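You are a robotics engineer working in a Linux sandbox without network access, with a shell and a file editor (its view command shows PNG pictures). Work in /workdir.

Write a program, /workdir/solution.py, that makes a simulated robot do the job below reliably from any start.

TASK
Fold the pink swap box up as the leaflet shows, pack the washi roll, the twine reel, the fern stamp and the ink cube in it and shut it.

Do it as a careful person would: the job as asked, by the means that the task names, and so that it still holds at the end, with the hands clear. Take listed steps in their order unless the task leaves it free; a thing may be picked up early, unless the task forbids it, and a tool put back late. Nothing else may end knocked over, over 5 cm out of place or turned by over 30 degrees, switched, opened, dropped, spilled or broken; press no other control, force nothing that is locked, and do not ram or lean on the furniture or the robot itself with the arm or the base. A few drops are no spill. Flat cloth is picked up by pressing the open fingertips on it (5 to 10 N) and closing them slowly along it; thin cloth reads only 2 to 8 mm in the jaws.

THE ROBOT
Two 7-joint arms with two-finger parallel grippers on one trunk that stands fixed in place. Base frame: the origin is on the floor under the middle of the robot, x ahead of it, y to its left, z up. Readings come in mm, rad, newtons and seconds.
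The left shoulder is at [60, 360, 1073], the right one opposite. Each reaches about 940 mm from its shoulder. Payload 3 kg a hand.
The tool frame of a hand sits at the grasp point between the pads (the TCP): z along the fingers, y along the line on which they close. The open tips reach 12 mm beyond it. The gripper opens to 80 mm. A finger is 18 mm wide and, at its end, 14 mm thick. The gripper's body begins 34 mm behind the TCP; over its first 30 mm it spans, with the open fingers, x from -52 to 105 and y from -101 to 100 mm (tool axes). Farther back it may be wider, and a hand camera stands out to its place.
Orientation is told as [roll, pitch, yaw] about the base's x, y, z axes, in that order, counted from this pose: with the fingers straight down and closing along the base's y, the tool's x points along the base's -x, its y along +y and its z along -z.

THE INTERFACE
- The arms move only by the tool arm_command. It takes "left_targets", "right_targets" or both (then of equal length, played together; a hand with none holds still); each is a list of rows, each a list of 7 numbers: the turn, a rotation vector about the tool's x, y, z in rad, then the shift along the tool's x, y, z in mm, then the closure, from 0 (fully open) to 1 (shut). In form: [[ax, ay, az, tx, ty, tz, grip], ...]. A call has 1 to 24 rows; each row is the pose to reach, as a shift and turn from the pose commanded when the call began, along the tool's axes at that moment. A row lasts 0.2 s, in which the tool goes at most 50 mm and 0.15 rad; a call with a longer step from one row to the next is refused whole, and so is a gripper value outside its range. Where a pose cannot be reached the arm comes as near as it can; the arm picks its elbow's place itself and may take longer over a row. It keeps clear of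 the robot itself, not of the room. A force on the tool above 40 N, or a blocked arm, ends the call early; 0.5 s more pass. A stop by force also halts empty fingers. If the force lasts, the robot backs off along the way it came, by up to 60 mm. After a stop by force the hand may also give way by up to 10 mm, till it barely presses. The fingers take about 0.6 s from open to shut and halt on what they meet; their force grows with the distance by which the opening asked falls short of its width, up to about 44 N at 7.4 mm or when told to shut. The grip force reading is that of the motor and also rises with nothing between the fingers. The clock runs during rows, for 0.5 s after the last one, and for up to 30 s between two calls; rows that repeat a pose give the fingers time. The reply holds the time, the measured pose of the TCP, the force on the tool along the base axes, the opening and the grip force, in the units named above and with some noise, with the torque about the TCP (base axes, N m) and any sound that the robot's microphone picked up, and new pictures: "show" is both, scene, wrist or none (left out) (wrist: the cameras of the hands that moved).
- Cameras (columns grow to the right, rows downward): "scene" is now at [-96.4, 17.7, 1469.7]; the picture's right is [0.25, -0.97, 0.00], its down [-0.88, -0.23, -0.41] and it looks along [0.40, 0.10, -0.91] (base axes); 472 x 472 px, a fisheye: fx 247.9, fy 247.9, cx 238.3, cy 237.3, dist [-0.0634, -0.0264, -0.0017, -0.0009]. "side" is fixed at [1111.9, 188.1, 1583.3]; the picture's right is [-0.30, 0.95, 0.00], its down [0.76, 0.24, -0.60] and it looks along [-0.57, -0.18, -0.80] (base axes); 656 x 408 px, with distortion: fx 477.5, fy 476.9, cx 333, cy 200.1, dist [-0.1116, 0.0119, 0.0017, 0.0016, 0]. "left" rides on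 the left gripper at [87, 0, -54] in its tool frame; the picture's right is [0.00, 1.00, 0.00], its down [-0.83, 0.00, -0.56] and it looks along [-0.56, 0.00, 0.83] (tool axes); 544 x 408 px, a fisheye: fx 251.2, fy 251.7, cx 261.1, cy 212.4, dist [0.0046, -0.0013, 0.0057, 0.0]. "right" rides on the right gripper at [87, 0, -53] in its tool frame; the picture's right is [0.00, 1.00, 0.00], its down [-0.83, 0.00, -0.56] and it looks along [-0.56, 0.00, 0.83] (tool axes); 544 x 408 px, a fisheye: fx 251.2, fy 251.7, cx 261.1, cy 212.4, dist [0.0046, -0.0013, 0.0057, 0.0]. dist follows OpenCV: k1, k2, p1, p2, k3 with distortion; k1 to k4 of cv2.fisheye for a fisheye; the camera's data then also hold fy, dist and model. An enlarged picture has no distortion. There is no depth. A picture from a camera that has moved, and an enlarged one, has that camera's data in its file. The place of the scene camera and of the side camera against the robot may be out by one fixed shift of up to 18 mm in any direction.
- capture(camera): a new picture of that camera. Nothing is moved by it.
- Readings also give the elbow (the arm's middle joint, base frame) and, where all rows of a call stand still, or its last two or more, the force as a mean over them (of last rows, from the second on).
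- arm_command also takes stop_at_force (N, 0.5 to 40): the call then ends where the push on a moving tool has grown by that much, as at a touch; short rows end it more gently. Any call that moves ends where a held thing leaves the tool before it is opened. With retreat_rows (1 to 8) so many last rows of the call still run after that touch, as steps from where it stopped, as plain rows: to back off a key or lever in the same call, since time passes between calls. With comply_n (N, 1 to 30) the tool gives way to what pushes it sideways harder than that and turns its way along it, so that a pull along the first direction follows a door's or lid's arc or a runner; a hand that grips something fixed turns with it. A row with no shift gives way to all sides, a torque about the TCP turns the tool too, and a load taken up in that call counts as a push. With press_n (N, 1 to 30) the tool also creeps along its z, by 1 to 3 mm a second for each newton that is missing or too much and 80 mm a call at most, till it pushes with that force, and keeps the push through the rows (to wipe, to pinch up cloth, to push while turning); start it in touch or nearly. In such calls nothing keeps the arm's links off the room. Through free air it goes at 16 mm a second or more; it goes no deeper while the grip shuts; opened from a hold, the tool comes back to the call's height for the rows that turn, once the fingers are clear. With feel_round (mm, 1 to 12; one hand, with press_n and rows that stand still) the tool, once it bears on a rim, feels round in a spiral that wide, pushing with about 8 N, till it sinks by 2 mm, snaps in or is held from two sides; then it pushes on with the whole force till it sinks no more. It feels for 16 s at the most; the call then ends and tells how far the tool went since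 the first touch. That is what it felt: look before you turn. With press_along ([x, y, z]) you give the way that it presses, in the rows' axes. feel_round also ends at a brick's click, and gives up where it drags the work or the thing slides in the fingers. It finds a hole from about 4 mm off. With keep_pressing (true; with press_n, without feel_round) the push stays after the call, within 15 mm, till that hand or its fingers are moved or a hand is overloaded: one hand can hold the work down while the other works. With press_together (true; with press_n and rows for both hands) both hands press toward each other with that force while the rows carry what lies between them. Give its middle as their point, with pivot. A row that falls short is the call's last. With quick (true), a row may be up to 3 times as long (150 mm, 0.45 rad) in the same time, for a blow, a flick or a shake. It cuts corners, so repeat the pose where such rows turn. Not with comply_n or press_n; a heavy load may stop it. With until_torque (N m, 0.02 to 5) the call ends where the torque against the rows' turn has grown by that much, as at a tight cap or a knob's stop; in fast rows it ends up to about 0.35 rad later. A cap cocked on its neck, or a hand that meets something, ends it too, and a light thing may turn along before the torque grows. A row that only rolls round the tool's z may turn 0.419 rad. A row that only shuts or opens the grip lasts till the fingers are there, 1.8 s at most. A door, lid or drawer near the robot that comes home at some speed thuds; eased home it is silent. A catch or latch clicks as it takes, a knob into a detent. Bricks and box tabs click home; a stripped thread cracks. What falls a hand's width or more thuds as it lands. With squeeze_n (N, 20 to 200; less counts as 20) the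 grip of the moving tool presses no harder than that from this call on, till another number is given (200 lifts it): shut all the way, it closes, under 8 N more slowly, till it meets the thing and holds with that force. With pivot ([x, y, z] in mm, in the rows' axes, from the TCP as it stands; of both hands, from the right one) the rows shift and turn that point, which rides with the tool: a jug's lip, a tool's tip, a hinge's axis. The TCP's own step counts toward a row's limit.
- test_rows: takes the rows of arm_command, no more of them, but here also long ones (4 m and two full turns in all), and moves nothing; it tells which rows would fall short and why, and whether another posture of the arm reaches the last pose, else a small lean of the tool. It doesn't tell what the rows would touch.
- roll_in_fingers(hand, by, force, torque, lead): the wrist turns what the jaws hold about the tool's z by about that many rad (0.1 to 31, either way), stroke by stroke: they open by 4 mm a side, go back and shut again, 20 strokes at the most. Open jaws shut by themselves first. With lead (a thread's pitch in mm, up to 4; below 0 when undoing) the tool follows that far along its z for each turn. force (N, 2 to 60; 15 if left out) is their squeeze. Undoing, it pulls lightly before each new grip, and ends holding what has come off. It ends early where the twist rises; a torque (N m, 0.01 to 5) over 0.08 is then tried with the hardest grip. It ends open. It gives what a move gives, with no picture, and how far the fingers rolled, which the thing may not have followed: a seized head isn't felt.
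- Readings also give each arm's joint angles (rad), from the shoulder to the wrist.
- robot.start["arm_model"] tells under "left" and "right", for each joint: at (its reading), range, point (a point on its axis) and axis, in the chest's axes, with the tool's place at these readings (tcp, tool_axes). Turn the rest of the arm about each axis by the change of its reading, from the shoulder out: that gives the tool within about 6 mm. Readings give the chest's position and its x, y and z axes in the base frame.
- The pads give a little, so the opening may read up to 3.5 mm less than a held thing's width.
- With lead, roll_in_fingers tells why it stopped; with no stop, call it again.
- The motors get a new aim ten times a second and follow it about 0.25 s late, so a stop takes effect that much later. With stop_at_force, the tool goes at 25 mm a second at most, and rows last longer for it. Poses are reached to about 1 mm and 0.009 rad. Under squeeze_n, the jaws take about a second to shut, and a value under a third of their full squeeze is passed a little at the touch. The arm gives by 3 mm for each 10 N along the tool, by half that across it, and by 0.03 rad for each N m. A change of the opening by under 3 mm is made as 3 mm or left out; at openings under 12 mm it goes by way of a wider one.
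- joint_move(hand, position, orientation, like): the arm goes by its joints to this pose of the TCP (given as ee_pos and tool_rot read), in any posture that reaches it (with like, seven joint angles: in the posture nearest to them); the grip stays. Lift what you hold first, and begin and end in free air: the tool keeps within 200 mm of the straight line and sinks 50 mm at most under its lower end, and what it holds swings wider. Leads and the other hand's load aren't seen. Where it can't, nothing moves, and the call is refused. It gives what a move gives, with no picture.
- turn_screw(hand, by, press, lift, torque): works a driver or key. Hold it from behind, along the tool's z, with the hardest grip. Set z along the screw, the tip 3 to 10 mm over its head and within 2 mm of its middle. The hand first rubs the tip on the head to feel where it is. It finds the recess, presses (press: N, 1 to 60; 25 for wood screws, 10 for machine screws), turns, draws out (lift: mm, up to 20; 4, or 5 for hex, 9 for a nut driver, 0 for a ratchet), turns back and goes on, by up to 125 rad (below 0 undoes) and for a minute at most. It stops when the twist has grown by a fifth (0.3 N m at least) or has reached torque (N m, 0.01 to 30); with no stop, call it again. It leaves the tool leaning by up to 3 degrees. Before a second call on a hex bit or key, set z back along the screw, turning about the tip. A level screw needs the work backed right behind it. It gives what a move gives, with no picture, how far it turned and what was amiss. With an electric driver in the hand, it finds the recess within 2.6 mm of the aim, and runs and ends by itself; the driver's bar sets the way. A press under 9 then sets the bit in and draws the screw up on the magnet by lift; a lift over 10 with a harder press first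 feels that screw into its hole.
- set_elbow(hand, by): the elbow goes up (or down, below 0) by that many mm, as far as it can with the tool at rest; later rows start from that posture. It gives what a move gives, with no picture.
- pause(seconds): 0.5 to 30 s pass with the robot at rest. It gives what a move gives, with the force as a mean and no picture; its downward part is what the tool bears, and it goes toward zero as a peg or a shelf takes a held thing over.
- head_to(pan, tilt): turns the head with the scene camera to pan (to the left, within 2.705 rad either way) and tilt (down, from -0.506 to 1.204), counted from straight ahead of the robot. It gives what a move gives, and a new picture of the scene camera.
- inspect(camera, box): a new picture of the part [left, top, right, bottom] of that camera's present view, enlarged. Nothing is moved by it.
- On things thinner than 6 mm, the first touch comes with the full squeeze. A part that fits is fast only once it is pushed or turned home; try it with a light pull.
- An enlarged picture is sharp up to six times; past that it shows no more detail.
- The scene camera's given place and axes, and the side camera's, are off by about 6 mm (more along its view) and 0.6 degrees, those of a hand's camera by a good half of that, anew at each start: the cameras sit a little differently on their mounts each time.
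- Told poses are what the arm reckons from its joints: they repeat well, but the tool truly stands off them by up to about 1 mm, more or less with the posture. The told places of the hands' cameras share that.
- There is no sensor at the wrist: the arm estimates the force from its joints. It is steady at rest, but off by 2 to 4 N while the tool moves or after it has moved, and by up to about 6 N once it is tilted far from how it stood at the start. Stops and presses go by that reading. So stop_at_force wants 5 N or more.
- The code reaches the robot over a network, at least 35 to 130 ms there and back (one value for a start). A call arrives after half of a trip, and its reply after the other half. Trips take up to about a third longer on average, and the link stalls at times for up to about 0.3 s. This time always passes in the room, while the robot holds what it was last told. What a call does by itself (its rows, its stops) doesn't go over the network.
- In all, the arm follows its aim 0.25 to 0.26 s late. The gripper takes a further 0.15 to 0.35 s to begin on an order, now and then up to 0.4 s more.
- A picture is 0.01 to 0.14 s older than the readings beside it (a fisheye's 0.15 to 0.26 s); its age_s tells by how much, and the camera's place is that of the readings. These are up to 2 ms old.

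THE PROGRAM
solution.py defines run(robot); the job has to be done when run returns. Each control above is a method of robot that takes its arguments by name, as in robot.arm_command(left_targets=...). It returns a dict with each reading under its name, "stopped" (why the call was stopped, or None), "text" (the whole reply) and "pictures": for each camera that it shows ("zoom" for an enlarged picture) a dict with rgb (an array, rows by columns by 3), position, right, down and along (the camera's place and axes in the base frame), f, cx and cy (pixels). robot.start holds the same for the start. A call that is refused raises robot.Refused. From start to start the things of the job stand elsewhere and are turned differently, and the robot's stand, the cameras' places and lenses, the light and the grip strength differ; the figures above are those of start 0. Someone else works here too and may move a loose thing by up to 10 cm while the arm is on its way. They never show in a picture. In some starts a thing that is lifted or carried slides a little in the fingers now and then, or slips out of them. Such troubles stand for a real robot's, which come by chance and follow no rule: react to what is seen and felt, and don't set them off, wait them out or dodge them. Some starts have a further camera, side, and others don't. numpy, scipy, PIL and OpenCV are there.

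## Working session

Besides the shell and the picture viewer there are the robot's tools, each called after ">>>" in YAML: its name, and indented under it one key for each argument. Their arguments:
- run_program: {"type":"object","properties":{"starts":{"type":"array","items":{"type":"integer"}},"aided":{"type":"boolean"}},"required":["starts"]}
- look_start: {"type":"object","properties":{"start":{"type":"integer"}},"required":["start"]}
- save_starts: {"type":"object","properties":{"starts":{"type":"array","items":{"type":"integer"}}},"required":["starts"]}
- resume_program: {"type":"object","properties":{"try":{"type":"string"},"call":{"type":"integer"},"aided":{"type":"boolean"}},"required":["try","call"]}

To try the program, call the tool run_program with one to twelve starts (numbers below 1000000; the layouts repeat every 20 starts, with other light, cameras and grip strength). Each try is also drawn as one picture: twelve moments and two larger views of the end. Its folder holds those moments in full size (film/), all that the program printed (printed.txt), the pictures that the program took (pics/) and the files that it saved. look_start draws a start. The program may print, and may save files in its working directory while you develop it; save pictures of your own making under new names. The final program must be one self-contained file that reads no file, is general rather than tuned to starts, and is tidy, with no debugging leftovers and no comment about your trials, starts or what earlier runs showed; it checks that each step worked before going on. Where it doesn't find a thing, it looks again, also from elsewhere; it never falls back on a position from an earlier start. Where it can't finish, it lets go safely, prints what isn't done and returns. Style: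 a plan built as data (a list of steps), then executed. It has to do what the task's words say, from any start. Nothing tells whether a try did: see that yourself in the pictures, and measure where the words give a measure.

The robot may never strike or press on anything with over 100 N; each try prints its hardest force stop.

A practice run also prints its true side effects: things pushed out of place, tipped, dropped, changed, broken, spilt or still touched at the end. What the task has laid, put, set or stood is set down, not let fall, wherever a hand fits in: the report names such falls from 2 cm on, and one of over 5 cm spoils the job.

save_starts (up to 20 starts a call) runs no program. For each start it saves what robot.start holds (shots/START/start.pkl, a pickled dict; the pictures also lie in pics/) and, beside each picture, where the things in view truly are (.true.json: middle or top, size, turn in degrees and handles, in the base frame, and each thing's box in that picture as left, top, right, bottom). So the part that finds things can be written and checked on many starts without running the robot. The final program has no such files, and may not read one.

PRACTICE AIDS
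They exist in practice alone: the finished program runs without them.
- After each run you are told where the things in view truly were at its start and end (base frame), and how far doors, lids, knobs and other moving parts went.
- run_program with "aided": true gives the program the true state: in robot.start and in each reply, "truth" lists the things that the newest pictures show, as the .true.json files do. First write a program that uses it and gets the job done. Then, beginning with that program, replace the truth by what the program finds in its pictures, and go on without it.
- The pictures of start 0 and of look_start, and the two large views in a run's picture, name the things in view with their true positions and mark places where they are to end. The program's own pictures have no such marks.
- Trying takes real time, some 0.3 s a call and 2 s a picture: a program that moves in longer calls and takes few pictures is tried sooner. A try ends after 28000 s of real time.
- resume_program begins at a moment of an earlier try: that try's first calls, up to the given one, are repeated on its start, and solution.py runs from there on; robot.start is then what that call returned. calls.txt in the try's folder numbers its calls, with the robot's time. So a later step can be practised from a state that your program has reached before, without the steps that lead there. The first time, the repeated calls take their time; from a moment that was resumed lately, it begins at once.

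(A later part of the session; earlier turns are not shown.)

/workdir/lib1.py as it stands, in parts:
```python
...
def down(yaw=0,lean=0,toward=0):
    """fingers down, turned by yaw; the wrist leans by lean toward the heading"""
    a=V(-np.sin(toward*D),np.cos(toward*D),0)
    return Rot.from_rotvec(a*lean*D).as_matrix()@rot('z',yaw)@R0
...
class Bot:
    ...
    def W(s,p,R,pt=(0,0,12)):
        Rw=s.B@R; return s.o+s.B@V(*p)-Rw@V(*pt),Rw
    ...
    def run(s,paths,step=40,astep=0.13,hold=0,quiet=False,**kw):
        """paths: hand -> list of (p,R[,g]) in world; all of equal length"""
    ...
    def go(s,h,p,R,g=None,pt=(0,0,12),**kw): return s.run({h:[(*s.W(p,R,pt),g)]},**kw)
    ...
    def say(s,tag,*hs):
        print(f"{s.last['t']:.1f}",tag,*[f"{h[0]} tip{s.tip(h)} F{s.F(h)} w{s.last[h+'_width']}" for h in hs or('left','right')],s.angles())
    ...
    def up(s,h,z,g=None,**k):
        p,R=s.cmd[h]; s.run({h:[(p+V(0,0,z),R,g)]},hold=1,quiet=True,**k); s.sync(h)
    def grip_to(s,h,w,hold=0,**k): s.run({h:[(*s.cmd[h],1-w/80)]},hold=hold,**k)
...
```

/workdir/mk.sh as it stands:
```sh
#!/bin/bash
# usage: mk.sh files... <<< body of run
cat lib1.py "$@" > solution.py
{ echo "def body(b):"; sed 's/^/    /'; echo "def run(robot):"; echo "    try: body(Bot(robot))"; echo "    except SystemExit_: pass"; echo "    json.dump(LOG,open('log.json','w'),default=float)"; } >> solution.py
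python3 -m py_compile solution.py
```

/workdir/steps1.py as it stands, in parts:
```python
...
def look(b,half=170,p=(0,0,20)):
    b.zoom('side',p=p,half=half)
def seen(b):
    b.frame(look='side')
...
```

```bash
cd /workdir; cat steps1.py; cat steps2.py; tail -30 solution.py; cat sheet.py
```

```text
EDGE=500; IN=40
def look(b,half=170,p=(0,0,20)):
    b.zoom('side',p=p,half=half)
def seen(b):
    b.frame(look='side')
def place(b,Y=170,X=None):
    X=X or EDGE+IN
    seen(b); look(b,230); b.frame()
    for i in range(4):
        if np.hypot(*(b.o[:2]-(X,Y)))<3 and abs(b.yaw)<1.6: break
        h='left'; b.go(h,(10,10,70),down(0),g=0); b.sync(h)
        b.press(h,(10,10,3),down(0),10,keep=False); b.say('pressed',h)
        p,R=b.cmd[h]; Q=rot("z",-b.yaw*1.2); q=V(*(b.o+1.22*(V(X,Y,760)-b.o)))+Q@(p-b.o)
        
        for f in (1,):
            Qf=rot("z",-b.yaw*1.2*f); b.run({h:[(p+(q-p)*f,Qf@R)]},step=6,astep=0.03); b.say('drag',h)
        print('miss',b.cmd[h][0]-q)
        b.up(h,20,step=10); b.frame(); print('box',b.o,b.yaw)
def side_arc(sx,Y,a,r=30,off=1.4):
    a=a*D; return (sx*(74+r*np.cos(a)+off*np.sin(a)),Y,1.4+r*np.sin(a)-off*np.cos(a))
def right_side(b):
    H=down(90,20,-90); Y=62; Wk=down(0,25,0); pt=(9,0,10)
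    b.go('left',(140,Y+40,120),Wk,g=1,pt=pt)
    b.go('right',(-25,-120,120),H,g=0.05); b.sync('right')
    b.press('right',(-25,-50,6),H,10,keep=False); b.say('rocker')
    b.go('left',(130,Y,40),Wk,pt=pt); b.sync('left'); b.go('left',(130,Y,12),Wk,pt=pt)
    p,R=b.cmd['right']; e=V(EDGE,0,760)
    def rock(a): Q=rot('y',-a); return (e+Q@(p-e),Q@R)
    b.run({'right':[rock(10)]},astep=0.04,hold=2); b.say('tilt')
    b.go('left',(106,Y,12),Wk,pt=pt,step=10); b.say('under')
    b.run({'right':[rock(0)]},astep=0.03,hold=2); b.say('flat')
    b.hold('right',22); b.say('hold')
    for A in ((30,40,50,60),(70,80,90),(100,110,120,130),(140,150,160)):
        b.path('left',[(side_arc(1,Y,t),Wk) for t in A],pt=pt,hold=2); b.say(f'fold {A[-1]}')
    look(b)
    b.note(b.r.pause(seconds=12)); b.say('held')
    b.path('left',[(side_arc(1,Y,t),Wk) for t in (140,120,100,80,60)]+[((125,Y,40),Wk),((125,Y+60,110),Wk)],pt=pt); b.say('off')
    b.up('right',80)
def left_side(b):
    Wk=down(180,30,180); pt=(9,0,10); Y=-56
    b.go('right',(-150,-170,110),down(150,15,180),g=1)
    H=down(-180,18,0)
    b.go('left',(40,120,120),down(-90),g=0.15); seen(b); b.go('left',(30,32,80),H); b.sync('left')
    b.press('left',(30,32,4),H,20); b.say('hold')
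    b.go('right',(-145,Y-40,20),Wk,pt=pt); b.go('right',(-130,Y,-15),Wk,pt=pt); b.sync('right')
    b.go('right',(-113,Y,-15),Wk,pt=pt,step=10); b.say('under')
    for A in ((0,10),(20,30,40,50,60),(70,80,90),(100,110,120,130),(140,150,160)):
        b.path('right',[(side_arc(-1,Y,t,r=np.interp(t,(0,40),(35,30))),Wk) for t in A],pt=pt,hold=2,step=6); b.say(f'fold {A[-1]}')
    look(b)
    b.note(b.r.pause(seconds=12)); b.say('held')
    b.path('right',[(side_arc(-1,Y,t),Wk) for t in (140,120,100,80,60)]+[((-130,Y,30),Wk),((-150,Y-130,60),Wk),((-120,-190,120),down(110))],pt=pt); b.say('off')
    b.up('left',80)
def ear(b,h,sx,sy,R,top=140,w=40,z=6):
    hx,hy=80,75.5; g=1-w/80
    def at(a):
        r=np.interp(a,(0,60,90,90.1,150),(43,39,43,30,32)); t=a*D
        c=V(hx-r*np.sin(t),hy+r*np.cos(t))+1.4*V(np.cos(t),np.sin(t))
        pad=c[0]-(13.3 if a>90 else 0)
        return (sx*(pad-w/2),sy*(c[1]+9),z)
    p=V(*at(0))+V(sx*14,0,0)
    b.go(h,p+V(0,0,60),R,g=g); b.sync(h); b.go(h,p,R,step=25)
    for A in ((0,15,30),(45,60),(75,90),(105,120,130,top)):
        b.path(h,[(at(a),R) for a in A],hold=1,step=8); b.say(f'ear {A[-1]}',h)
    b.r.pause(seconds=6)
    b.path(h,[(at(a),R) for a in (130,110,95,80)]); b.up(h,60); b.say('off',h)
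def front_ears(b):
    H=down(-90)
    b.go('left',(12,100,90),H,g=0.25);b.sync('left'); seen(b); b.go('right',(0,-150,130),down(90),g=0.5)
    b.press('left',(12,95,3),H,20)
    ear(b,'right',1,-1,down(90))
    ear(b,'right',-1,-1,down(90))
    look(b); b.go('right',(0,-170,100),down(90)); b.up('left',80)
def back_ears(b):
    H=down(90)
    b.go('left',(0,190,130),down(-90),g=0.5); seen(b); b.go('right',(12,-102,90),H,g=0.25);b.sync('right')
    b.press('right',(12,-102,3),H,20)
    ear(b,'left',1,1,down(-90))
    ear(b,'left',-1,1,down(-90))
    look(b); b.go('left',(0,190,100),down(-90)); b.up('right',80)
def sides_up(b):
    h='left'; R=down(-90); w=50; g=1-w/80
    for sx in (-1,1):
        b.go(h,(sx*(98-w/2),45,66),R,g=g); b.go(h,(sx*(98-w/2),45,22),R,g=g); b.go(h,(sx*(74.4-w/2),45,22),R,step=6,hold=2); b.say('side',h)
        b.go(h,(sx*(90-w/2),45,22),R,step=6); b.go(h,(sx*(90-w/2),45,66),R); b.say('off',h)
    look(b); b.go('left',(0,190,100),down(-90)); b.up('right',80)
def tilt(yaw,tx=0,ty=0):
    """wrist leans by tx toward +x and by ty toward +y"""
    return rot('x',-ty)@rot('y',tx)@rot('z',yaw)@R0
def flap(psi,s=36,fw=90):
    t=psi*D; f=fw*D; P=V(-79-43*np.cos(f),1.4+43*np.sin(f)); t0=f-np.pi/2
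    P=P+6*V(np.sin(t0+t/2),np.cos(t0+t/2))+s*V(np.sin(t0+t),np.cos(t0+t)); n=V(-np.cos(t0+t),np.sin(t0+t))
    return P+1.4*n,n
def front_wall(b):
    H=down(-90); R=tilt(90,0,-25); h='right'; pt=(-7,0,11)
    b.go(h,(-70,-200,110),R,g=1)
    b.go('left',(10,100,110),H,g=0.25); seen(b); b.go('left',(20,45,80),H); b.sync('left')
    b.press('left',(20,45,3),H,20); b.say('hold')
    X=EDGE-b.o[0]-25
    b.go(h,(X,-182,30),R,pt=pt); b.sync(h); b.go(h,(X,-182,-12),R,pt=pt); b.go(h,(X,-166,-12),R,step=10,pt=pt); b.say('under',h)
    def at(a,X):
        t=a*D; e=V(-79-90*np.cos(t),1.4+90*np.sin(t))
        return (X,e[0]+12*np.sin(25*D),e[1]-12*np.cos(25*D))
    for A in ((0,10),(20,30,40)):
        b.path(h,[(at(a,X),R) for a in A],hold=1,step=8,pt=pt); b.say(f'wall {A[-1]}',h)
    b.path(h,[(at(50,X+10),R),(at(60,X+20),R),((-35,*flap(0,36,75)[0]),R),((-35,*flap(0,36,90)[0]),R)],hold=1,step=8,pt=pt); b.say('wall up',h)
def roll1(b):
    h='right'; X=-35; R=tilt(90,0,-25); pt=(-7,0,11)
    for A in (((15,38),(30,38)),((45,36),(60,34)),((75,30),(90,28))):
        b.path(h,[((X,*flap(*a)[0]),R) for a in A],pt=pt,step=6,hold=2); b.say(f'roll {A[-1]}',h)
        if A[-1][0] in(30,90): look(b)
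def roll_off(b):
    h='right'; X=-35; R=tilt(90,0,-25); pt=(-7,0,11)
    b.note(b.r.pause(seconds=5)); b.say('held',h)
    b.path(h,[((X,*flap(60,34)[0]),R),((X,-80,85),R),((X,-130,100),R)],pt=pt,step=10); b.say('off',h)
    b.up('left',60); look(b)
def jaws(P,ya,ty,X):
    """finger B's inner corner at P, finger A's at ya"""
    w=(P[0]-ya)/np.cos(ty*D)
    return ((X,*P),tilt(180,0,ty),(0,-w/2,12)),1-w/80
def roll2(b):
    h='right'; X=0; H=down(-90,15,90)
    b.go('left',(12,100,70),H,g=0.25); seen(b); b.press('left',(12,100,5),H,15); b.say('hold')
    def at(psi,ya,ty,s=28,fw=90):
        P,n=flap(psi,s,fw); u=V(np.cos(ty*D),-np.sin(ty*D))
        if n@u<0: P=P-12*u
        a,g=jaws(P,ya,ty,X); return (*b.W(*a),g)
    b.go(h,(X,-160,100),tilt(180,0,-20),g=0.4); b.sync(h)
    for A in (((50,-175,-20,30,40),(55,-145,-20,30,60)),((65,-120,-20,30,80),(75,-104,-20,30,88)),((85,-84,-20),(90,-80.4,-20)),((105,-80.4,-18),(120,-80.4,-15)),((135,-80.4,-10,31),(150,-80.4,-5,34)),((163,-80.4,0,34),)):
        b.run({h:[at(*a) for a in A]},step=4,astep=0.05,hold=2); b.say(f'roll {A[-1]}',h)
        if A[-1][0] in(90,150): look(b)
    p,R=b.W((X,-76,9),down(180))
    b.run({h:[(p,R,1)]},step=2,hold=6,squeeze_n=30); b.say('pinch',h); look(b)
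    b.grip_to(h,40,hold=2); b.up(h,55); b.say('off',h); b.go(h,(-30,-200,100),down(150)); b.up('left',70); look(b); b.say('end')
        if A[-1][0] in(30,90): look(b)
def roll_off(b):
    h='right'; X=-35; R=tilt(90,0,-25); pt=(-7,0,11)
    b.note(b.r.pause(seconds=5)); b.say('held',h)
    b.path(h,[((X,*flap(60,34)[0]),R),((X,-80,85),R),((X,-130,100),R)],pt=pt,step=10); b.say('off',h)
    b.up('left',60); look(b)
def jaws(P,ya,ty,X):
    """finger B's inner corner at P, finger A's at ya"""
    w=(P[0]-ya)/np.cos(ty*D)
    return ((X,*P),tilt(180,0,ty),(0,-w/2,12)),1-w/80
def roll2(b):
    h='right'; X=0; H=down(-90,15,90)
    b.go('left',(12,100,70),H,g=0.25); seen(b); b.press('left',(12,100,5),H,15); b.say('hold')
    def at(psi,ya,ty,s=28,fw=90):
        P,n=flap(psi,s,fw); u=V(np.cos(ty*D),-np.sin(ty*D))
        if n@u<0: P=P-12*u
        a,g=jaws(P,ya,ty,X); return (*b.W(*a),g)
    b.go(h,(X,-160,100),tilt(180,0,-20),g=0.4); b.sync(h)
    for A in (((50,-175,-20,30,40),(55,-145,-20,30,60)),((65,-120,-20,30,80),(75,-104,-20,30,88)),((85,-84,-20),(90,-80.4,-20)),((105,-80.4,-18),(120,-80.4,-15)),((135,-80.4,-10,31),(150,-80.4,-5,34)),((163,-80.4,0,34),)):
        b.run({h:[at(*a) for a in A]},step=4,astep=0.05,hold=2); b.say(f'roll {A[-1]}',h)
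        if A[-1][0] in(90,150): look(b)
    p,R=b.W((X,-76,9),down(180))
    b.run({h:[(p,R,1)]},step=2,hold=6,squeeze_n=30); b.say('pinch',h); look(b)
    b.grip_to(h,40,hold=2); b.up(h,55); b.say('off',h); b.go(h,(-30,-200,100),down(150)); b.up('left',70); look(b); b.say('end')
def body(b):
    seen(b); roll_off(b); roll2(b)
def run(robot):
    try: body(Bot(robot))
    except SystemExit_: pass
    json.dump(LOG,open('log.json','w'),default=float)
import sys,glob,re
from PIL import Image,ImageDraw
# usage: sheet.py run cols width pattern [first last]
run=sys.argv[1]
if not run.startswith('runs/'): run=sorted(glob.glob(f'runs/{run}*'))[-1] if run!='last' else sorted(glob.glob('runs/*'),key=lambda s:int(s.split('/')[1].split('_')[0]))[-1]
cols=int(sys.argv[2]); w=int(sys.argv[3]); pat=sys.argv[4]
fs=[f for f in sorted(glob.glob(run+'/pics/*.png')+glob.glob(run+'/*.png')+glob.glob(run+'/*.jpg')+glob.glob(run+'/files/*.*g')) if re.search(pat,f.split('/')[-1])]
if len(sys.argv)>5: fs=fs[int(sys.argv[5]):int(sys.argv[6]) if len(sys.argv)>6 else None]
ims=[Image.open(f).convert('RGB') for f in fs]
h=max(int(w*i.height/i.width) for i in ims)
M=Image.new('RGB',(w*min(cols,len(ims)),h*((len(ims)+cols-1)//cols)))
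for i,(f,im) in enumerate(zip(fs,ims)):
    im=im.resize((w,int(w*im.height/im.width)),Image.LANCZOS); d=ImageDraw.Draw(im); t=f.split('/')[-1][:-4]; d.rectangle([0,0,7*len(t),12],fill=(0,0,0)); d.text((2,0),t,fill=(255,255,0))
    M.paste(im,((i%cols)*w,(i//cols)*h))
M.save('my/sheet.png'); print(run,len(ims),M.size)
```

View /workdir/my/leaf.png

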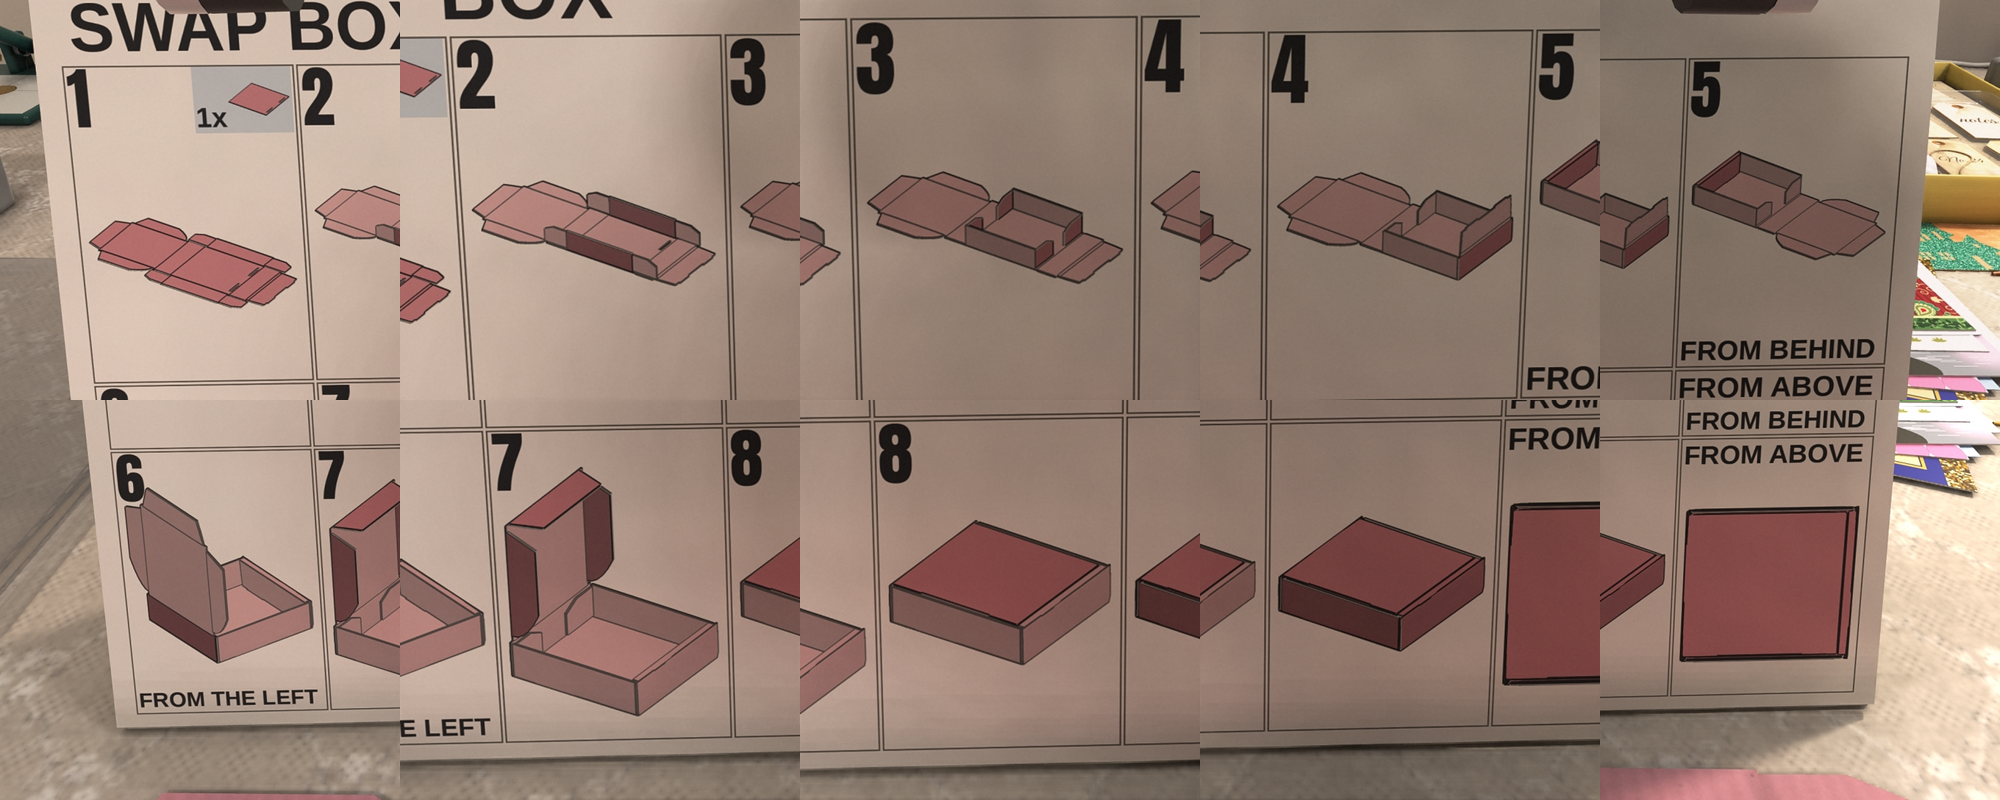

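```bash
cd /workdir; cut -c1-330 runs/030_start0/printed.txt; tail -32 runs/030_start0/calls.txt | cut -c1-200
```

```text
251.3 held r tip[-39.4 -48.6  49.6] F[1.1 1.2 8.8] w0.0 frontwall=85.4 innerwall=17.9 Lbackear=92.1 Lfrontear=89.3 Lside=87.8 Rbackear=87.8 Rfrontear=90.6 Rside=87.5 walltop=83.4 | box [549.0, 140.0, 761.0] 2.0 tilt 0
   OFF right 4.1
259.9 off r tip[ -35.2 -137.6   92.4] F[-0.3 -0.5 -1.6] w0.0 frontwall=49.5 innerwall=7.1 Lbackear=92.1 Lfrontear=89.1 Lside=87.2 Rbackear=87.8 Rfrontear=88.9 Rside=86.4 walltop=46.9 | box [549.0, 140.0, 761.0] 2.0 tilt 0
266.9 hold l tip[11.8 99.9  5.4] F[-4.2  0.  14.9] w59.8 r tip[ -34.8 -137.1   92.3] F[-0.1 -2.1 -1.7] w0.0 frontwall=49.5 innerwall=7.0 Lbackear=92.1 Lfrontear=89.1 Rbackear=87.8 Rside=86.4 walltop=46.9 | box [549.0, 140.0, 761.0] 2.0 tilt 0
275.1 roll (55, -145, -20, 30, 60) r tip[   0.3 -122.3   60.4] F[-0.4 -1.1 -0.8] w47.9 frontwall=60.0 innerwall=7.0 Lbackear=92.1 Lfrontear=89.1 Rbackear=87.8 Rfrontear=88.9 Rside=86.4 walltop=47.6 | box [549.0, 140.0, 762.0] 2.0 tilt 0
278.7 roll (75, -104, -20, 30, 88) r tip[  0.7 -76.2  49.6] F[-1.5 -2.4  1.1] w58.7 frontwall=87.9 innerwall=8.9 Lbackear=92.1 Lfrontear=89.5 Rbackear=87.8 Rfrontear=89.6 Rside=86.4 walltop=61.6 | box [549.0, 140.0, 761.0] 2.0 tilt 0
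280.4 roll (90, -80.4, -20) r tip[  1.3 -64.1  45.7] F[-2.2 -1.2  4.2] w36.0 frontwall=88.6 innerwall=11.3 Lbackear=92.1 Lfrontear=90.8 Rbackear=87.8 Rfrontear=92.8 Rside=86.5 walltop=71.8 | box [549.0, 140.0, 761.0] 2.0 tilt 0
282.3 roll (120, -80.4, -15) r tip[  1.4 -64.7  31.7] F[-0.6  0.3  3.4] w33.1 frontwall=89.9 innerwall=15.4 Lbackear=92.1 Lfrontear=91.4 Rbackear=87.8 Rfrontear=93.0 Rside=90.3 walltop=96.1 | box [549.0, 140.0, 761.0] 2.0 tilt 0
   STOP stopped in row 5 (right hand): the held thing left the tool; the commanded pose is now the measured one
284.0 roll (150, -80.4, -5, 34) r tip[  2.  -67.5  19.9] F[-0.5  0.6  1.8] w24.5 frontwall=90.1 innerwall=49.3 Lbackear=92.1 Lfrontear=90.8 Rbackear=87.8 Rfrontear=91.8 Rside=90.4 walltop=97.5 | box [549.0, 140.0, 761.0] 2.0 tilt 0
   OFF right 6.7
286.0 roll (163, -80.4, 0, 34) r tip[  2.2 -70.5  19.5] F[0.1 1.8 9.9] w19.8 frontwall=89.1 innerwall=60.1 Lbackear=92.0 Lfrontear=89.5 Rbackear=87.8 Rfrontear=89.9 Rside=90.4 walltop=97.2 | box [549.0, 140.0, 761.0] 2.0 tilt 0
   OFF right 11.1
288.5 pinch r tip[  2.1 -71.4  19.1] F[-0.8  6.1 15.9] w17.3 frontwall=88.5 innerwall=73.8 Lbackear=92.0 Lfrontear=89.5 Rbackear=87.8 Rfrontear=89.5 Rside=88.9 walltop=88.3 | box [549.0, 140.0, 761.0] 2.0 tilt 0
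   OFF right 11.2
292.1 off r tip[  0.1 -76.5  64.5] F[-1.3 -0.2 -2.2] w40.3 frontwall=51.3 innerwall=43.2 Lbackear=92.0 Lfrontear=88.3 Rbackear=87.8 Rfrontear=88.3 Rside=86.5 walltop=55.4 | box [549.0, 140.0, 761.0] 2.0 tilt 0
295.6 end l tip[ 12.2 100.4  68.2] F[ 1.1  0.4 -1. ] w59.8 r tip[ -29.8 -199.4   99.8] F[-3.1  0.1  0.2] w40.3 frontwall=51.3 innerwall=43.2 Lbackear=92.0 Lside=87.2 Rbackear=87.8 Rside=86.4 walltop=55.4 | box [549.0, 140.0, 762.0] 2.0 tilt 0
137 245.9 s arm_command
138 247.6 s arm_command
139 247.7 s inspect
140 249.5 s arm_command
141 251.2 s arm_command
142 251.3 s inspect
143 251.4 s capture
144 256.9 s pause
145 259.9 s arm_command
146 261.1 s arm_command
147 261.1 s inspect
148 262.3 s arm_command
149 262.4 s capture
150 263.4 s arm_command
151 264.9 s arm_command
152 266.9 s arm_command
153 270.1 s arm_command
154 275.1 s arm_command
155 278.7 s arm_command
156 280.4 s arm_command
157 280.5 s inspect
158 282.3 s arm_command
159 284.0 s arm_command
160 284.1 s inspect
161 286.0 s arm_command
162 288.5 s arm_command
163 288.6 s inspect
164 291.0 s arm_command
165 292.1 s arm_command
166 294.5 s arm_command
167 295.6 s arm_command
168 295.7 s inspect
```

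View /workdir/my/sheet.png

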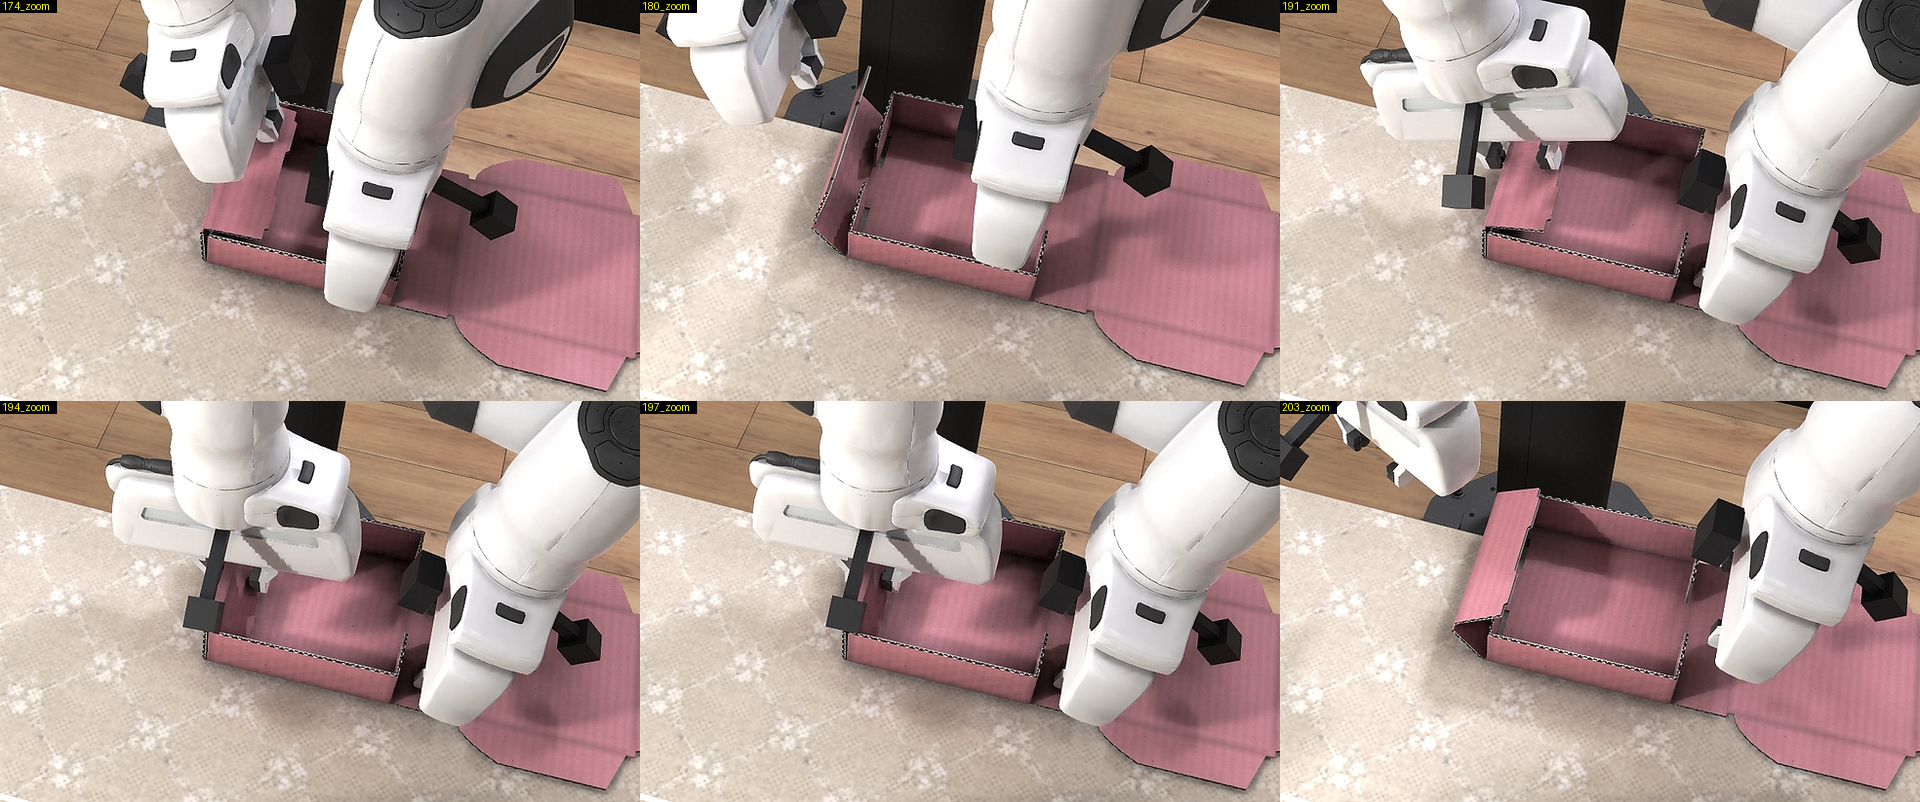

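View /workdir/my/hand.png

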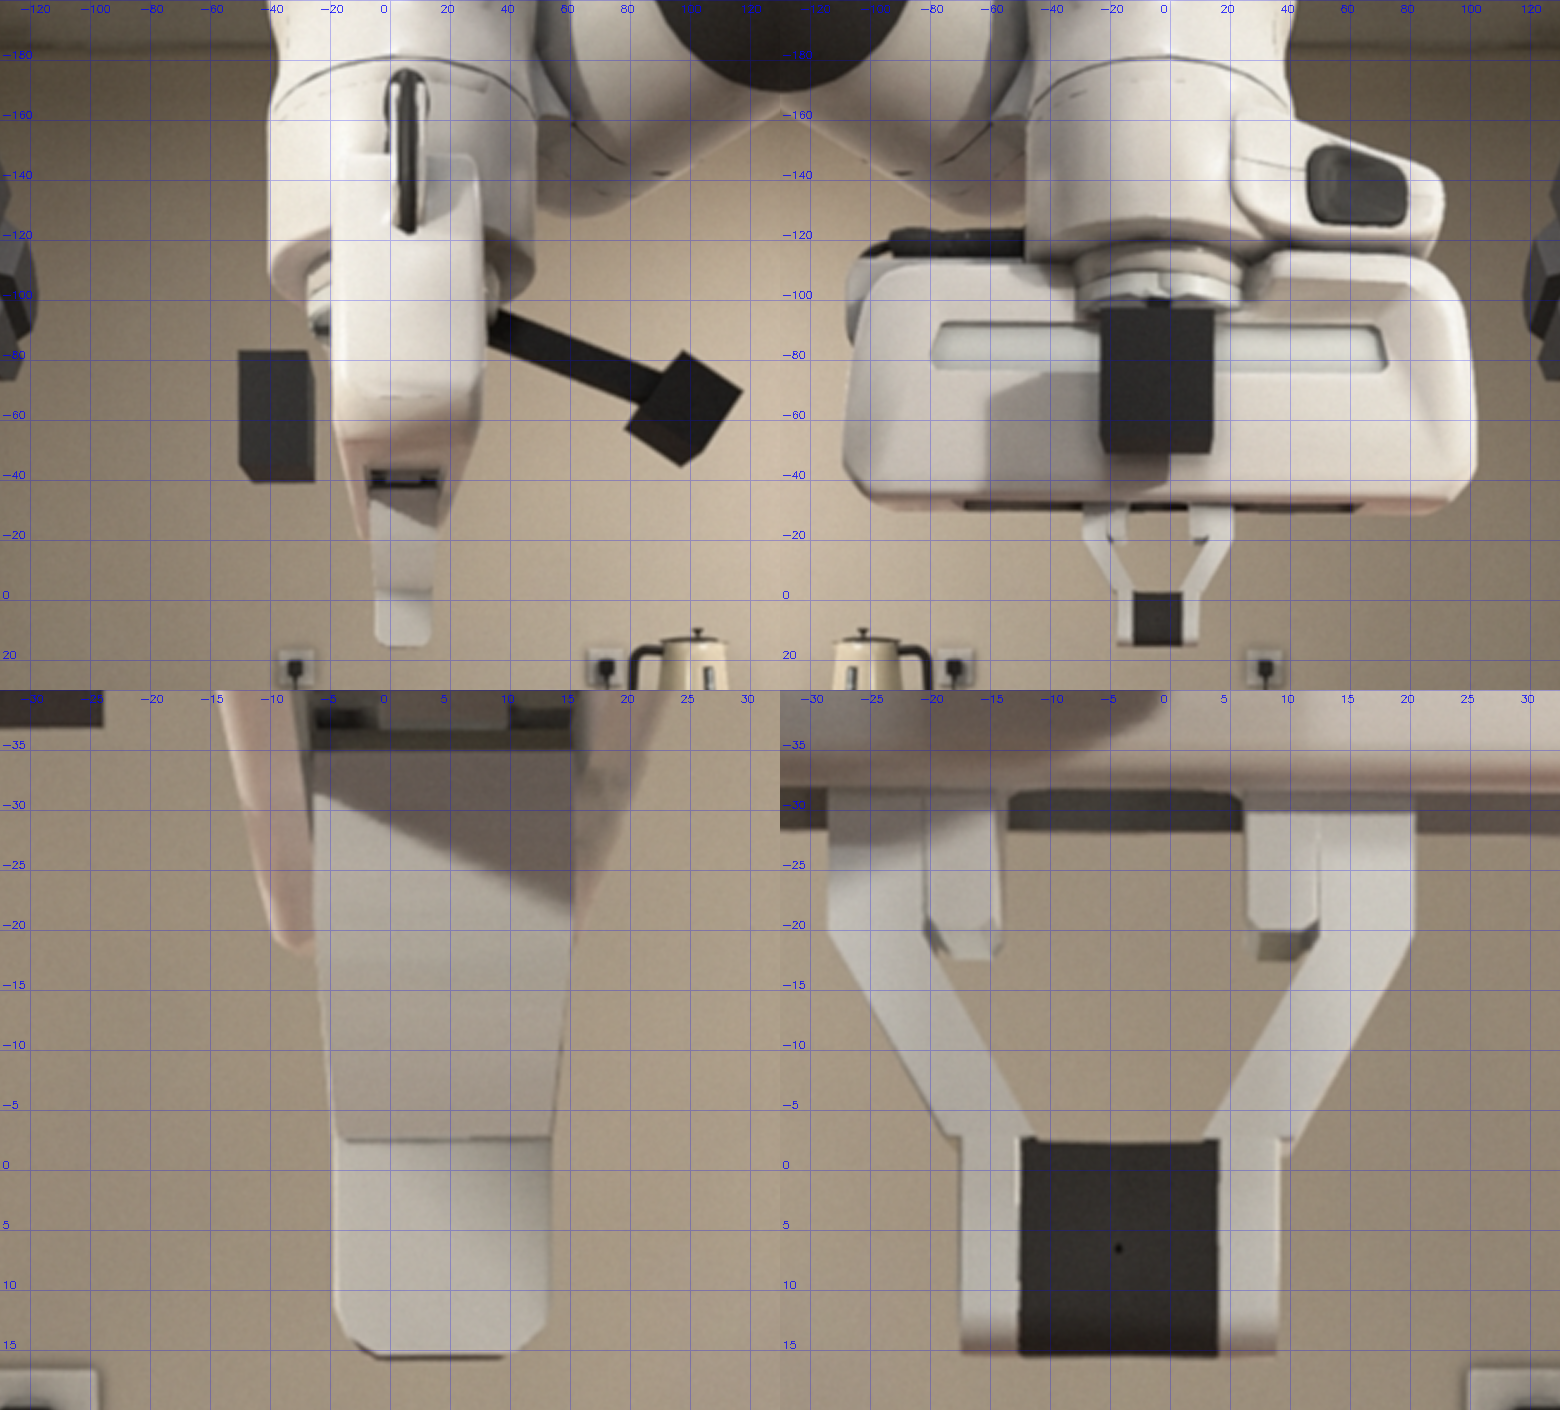

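```bash
cd /workdir; ./mk.sh steps1.py steps2.py <<'E'
seen(b); h='right'; X=0; b.say('start')
for w,z in ((21,20),(18,20.5),(15,21),(12,22),(8,22),(0,22)):
    p,R=b.W((X,-80.4+max(w,9)/2,z),down(180))
    b.run({h:[(p,R,1-w/80)]},step=2,hold=3); b.say(f'pinch {w} gf{b.last["right_grasp_force"]}',h)
    print(b.last['text'][-200:].replace('\n',' | '))
look(b)
b.grip_to(h,40,hold=2); b.up(h,55); b.say('off',h); b.go(h,(-30,-200,100),down(150)); b.up('left',70); look(b); b.say('end')
E
```

```text
(no output)
```

>>> resume_program:
  try: "runs/030_start0"
  call: 160
  aided: true

```text
start 0: the program ran to its end; ended at 299 s after 13 calls; force stops 0; side effects: none; picture: runs/031_start0/film.png
truly, at the start (base frame, mm): pink swap box middle [646.0, 144.0, 761.0], turned -1.0 degrees; washi roll middle [679.0, -223.0, 774.0], turned -100.0 degrees; pink swap box inside top [646.0, 146.0, 763.0], turned -1.0 degrees; twine reel middle [665.0, -301.0, 779.0], turned -100.0 degrees; fern stamp middle [601.0, -209.0, 775.0], turned -96.0 degrees; ink cube middle [587.0, -287.0, 774.0], turned -105.0 degrees; pink swap box back wall middle [647.0, 245.0, 761.0], turned to -0.0 degrees (shut 90.0, open 0.0); box leaflet middle [855.0, 217.0, 883.0], turned -89.0 degrees; pink swap box right side middle [742.0, 143.0, 761.0], turned to 0.0 degrees (shut 90.0, open 0.0); pink swap box left side middle [551.0, 145.0, 761.0], turned to 0.0 degrees (shut 90.0, open 0.0); pink swap box right back ear middle [743.0, 243.0, 761.0], turned to 0.0 degrees (shut 90.0, open 0.0); pink swap box left back ear middle [552.0, 245.0, 761.0], turned to 0.0 degrees (shut 90.0, open 0.0); pink swap box front wall middle [645.0, 43.0, 761.0], turned to -0.0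 degrees (shut 90.0, open 0.0); pink swap box lid middle [648.0, 340.0, 761.0], turned to 0.0 degrees (shut 90.0, open 0.0); pink swap box wall top middle [645.0, 19.0, 761.0], turned to 0.0 degrees (shut 90.0, open 0.0); pink swap box right lid wing middle [734.0, 342.0, 761.0], turned to 0.0 degrees (shut 90.0, open 0.0)
truly, at the end (base frame, mm): pink swap box middle [549.0, 140.0, 762.0], turned 2.0 degrees; washi roll middle [679.0, -223.0, 774.0], turned -100.0 degrees; pink swap box inside top [549.0, 142.0, 763.0], turned 2.0 degrees; twine reel middle [665.0, -301.0, 779.0], turned -100.0 degrees; fern stamp middle [601.0, -209.0, 775.0], turned -96.0 degrees; ink cube middle [587.0, -287.0, 774.0], turned -105.0 degrees; pink swap box right back ear middle [597.0, 218.0, 784.0], turned to 87.7 degrees (shut 90.0, open 0.0); pink swap box back wall middle [546.0, 241.0, 762.0], turned to -0.0 degrees (shut 90.0, open 0.0); pink swap box left back ear middle [496.0, 213.0, 784.0], turned to 92.0 degrees (shut 90.0, open 0.0); pink swap box lid middle [543.0, 336.0, 761.0], turned to 0.0 degrees (shut 90.0, open 0.0); pink swap box wall top middle [552.0, 35.0, 799.0], turned to 55.7 degrees (shut 90.0, open 0.0); pink swap box right side middle [624.0, 142.0, 783.0], turned to 86.4 degrees (shut 90.0, open 0.0); pink swap box inner wall middle [551.0, 57.0, 806.0], turned to 60.3 degrees (shut 90.0, open 0.0); pink swap box right lid wing middle [628.0, 342.0, 762.0], turned to 0.0 degrees (shut 90.0, open 0.0); pink swap box front wall middle [552.0, 48.0, 779.0], turned to 51.6 degrees (shut 90.0, open 0.0); pink swap box left side middle [474.0, 138.0, 783.0], turned to 87.2 degrees (shut 90.0, open 0.0)
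truly, parts that move: pink swap box back wall turns from 90 (shut) to 0 (open) degrees: -0 at the start, -0 to 0.6 on the way, -0 at the end; pink swap box right side turns from 90 (shut) to 0 (open) degrees: 0 at the start, 0 to 90.4 on the way, 86.4 at the end; pink swap box left side turns from 90 (shut) to 0 (open) degrees: 0 at the start, 0 to 87.8 on the way, 87.2 at the end; pink swap box right back ear turns from 90 (shut) to 0 (open) degrees: 0 at the start, 0 to 87.8 on the way, 87.7 at the end; pink swap box left back ear turns from 90 (shut) to 0 (open) degrees: 0 at the start, 0 to 92.1 on the way, 92 at the end; pink swap box front wall turns from 90 (shut) to 0 (open) degrees: -0 at the start, -0 to 90.1 on the way, 51.6 at the end; pink swap box lid turns from 90 (shut) to 0 (open) degrees: 0 at the start, 0 to 0.2 on the way, 0 at the end; pink swap box wall top turns from 90 (shut) to 0 (open) degrees: 0 at the start, 0 to 97.5 on the way, 55.7 at the end
=92.0 Lfrontear=89.5 Rbackear=87.8 Rfrontear=89.5 Rside=90.4 walltop=96.9 | box [549.0, 140.0, 761.0] 2.0 tilt 0
ts allow a turn about the tool's z of: [4.363, -1.745] | chest position: [-0.7, -0.1, 1073.1] | chest axes: [[1.0, 0.0, 0.0005], [0.0, 1.0, 0.0002], [-0.0005, -0.0002, 1.0]] | head pan, tilt: [0.257, 1.145]
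288.7 pinch 15 gf17.1 r tip[  0.5 -71.7  21.4] F[-1.1  3.9  0.8] w18.0 frontwall=88.5 innerwall=66.5 Lbackear=92.0 Lfrontear=89.5 Rbackear=87.8 Rfrontear=89.5 Rside=89.5 walltop=93.2 | box [549.0, 140.0, 761.0] 2.0 tilt 0
ts allow a turn about the tool's z of: [4.538, -1.745] | chest position: [-0.6, -0.1, 1073.1] | chest axes: [[1.0, 0.0, 0.0004], [0.0, 1.0, 0.0001], [-0.0004, -0.0001, 1.0]] | head pan, tilt: [0.257, 1.145]
290.6 pinch 12 gf23.6 r tip[  0.6 -72.1  23.1] F[-0.5  4.9  1.9] w15.8 backwall=0.6 frontwall=89.0 innerwall=78.2 Lbackear=92.0 Lfrontear=89.6 Rbackear=87.8 Rfrontear=89.6 Rside=88.7 walltop=85.0 | box [549.0, 140.0, 762.0] 2.0 tilt 1
ts allow a turn about the tool's z of: [4.712, -1.745] | chest position: [-0.6, -0.1, 1073.1] | chest axes: [[1.0, 0.0, 0.0004], [0.0, 1.0, 0.0001], [-0.0004, -0.0001, 1.0]] | head pan, tilt: [0.257, 1.145]
292.0 pinch 8 gf16.2 r tip[  0.1 -75.7  22.6] F[-0.7  2.1  1.9] w9.4 frontwall=89.9 innerwall=109.6 Lbackear=92.0 Lfrontear=89.6 Rbackear=87.8 Rfrontear=89.6 Rside=88.1 walltop=70.5 | box [549.0, 140.0, 761.0] 2.0 tilt 0
ts allow a turn about the tool's z of: [4.887, -1.745] | chest position: [-0.6, -0.1, 1073.1] | chest axes: [[1.0, 0.0, 0.0004], [0.0, 1.0, 0.0001], [-0.0004, -0.0001, 1.0]] | head pan, tilt: [0.257, 1.145]
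293.5 pinch 0 gf43.6 r tip[  0.1 -75.7  22.6] F[-0.9  1.9  1.5] w9.0 frontwall=89.9 innerwall=109.7 Lbackear=92.0 Lfrontear=89.6 Rbackear=87.7 Rfrontear=89.6 Rside=88.2 walltop=70.4 | box [549.0, 140.0, 762.0] 2.0 tilt 0
ts allow a turn about the tool's z of: [4.887, -1.745] | chest position: [-0.6, -0.1, 1073.1] | chest axes: [[1.0, 0.0, 0.0004], [0.0, 1.0, 0.0001], [-0.0004, -0.0001, 1.0]] | head pan, tilt: [0.257, 1.145]
296.3 off r tip[  0.1 -76.2  76.7] F[-2.  -0.7 -1.5] w40.0 frontwall=51.7 innerwall=60.3 Lbackear=92.0 Lfrontear=88.0 Rbackear=87.7 Rfrontear=88.0 Rside=86.4 walltop=55.7 | box [549.0, 140.0, 761.0] 2.0 tilt 0
299.1 end l tip[ 12.4 100.2  69. ] F[-0.2  0.  -1.1] w59.8 r tip[ -29.9 -199.5  100.1] F[-1.6  0.6 -0.9] w40.0 frontwall=51.6 innerwall=60.3 Lbackear=92.0 Lside=87.2 Rbackear=87.7 Rside=86.4 walltop=55.7 | box [549.0, 140.0, 762.0] 2.0 tilt 0
```

```bash
cd /workdir; tail -14 runs/031_start0/calls.txt; ./mk.sh steps1.py steps2.py <<'E'
seen(b); h='right'; X=0; b.say('start'); b.grip[h]=1-8/80
for z in (21,19,17,15,13,11):
    p,R=b.W((X,-75.9,z),down(180))
    b.run({h:[(p,R)]},step=2,hold=2); b.say(f'down {z} gf{b.last["right_grasp_force"]}',h)
look(b)
b.grip_to(h,40,hold=2); b.up(h,55); b.say('off',h); b.go(h,(-30,-200,100),down(150)); b.up('left',70); look(b); b.say('end')
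E
```

```text
160 284.1 s inspect
161 284.2 s capture
162 285.8 s arm_command
163 287.4 s arm_command
164 288.7 s arm_command
165 290.6 s arm_command
166 292.0 s arm_command
167 293.5 s arm_command
168 293.6 s inspect
169 295.2 s arm_command
170 296.3 s arm_command
171 297.9 s arm_command
172 299.1 s arm_command
173 299.1 s inspect
```

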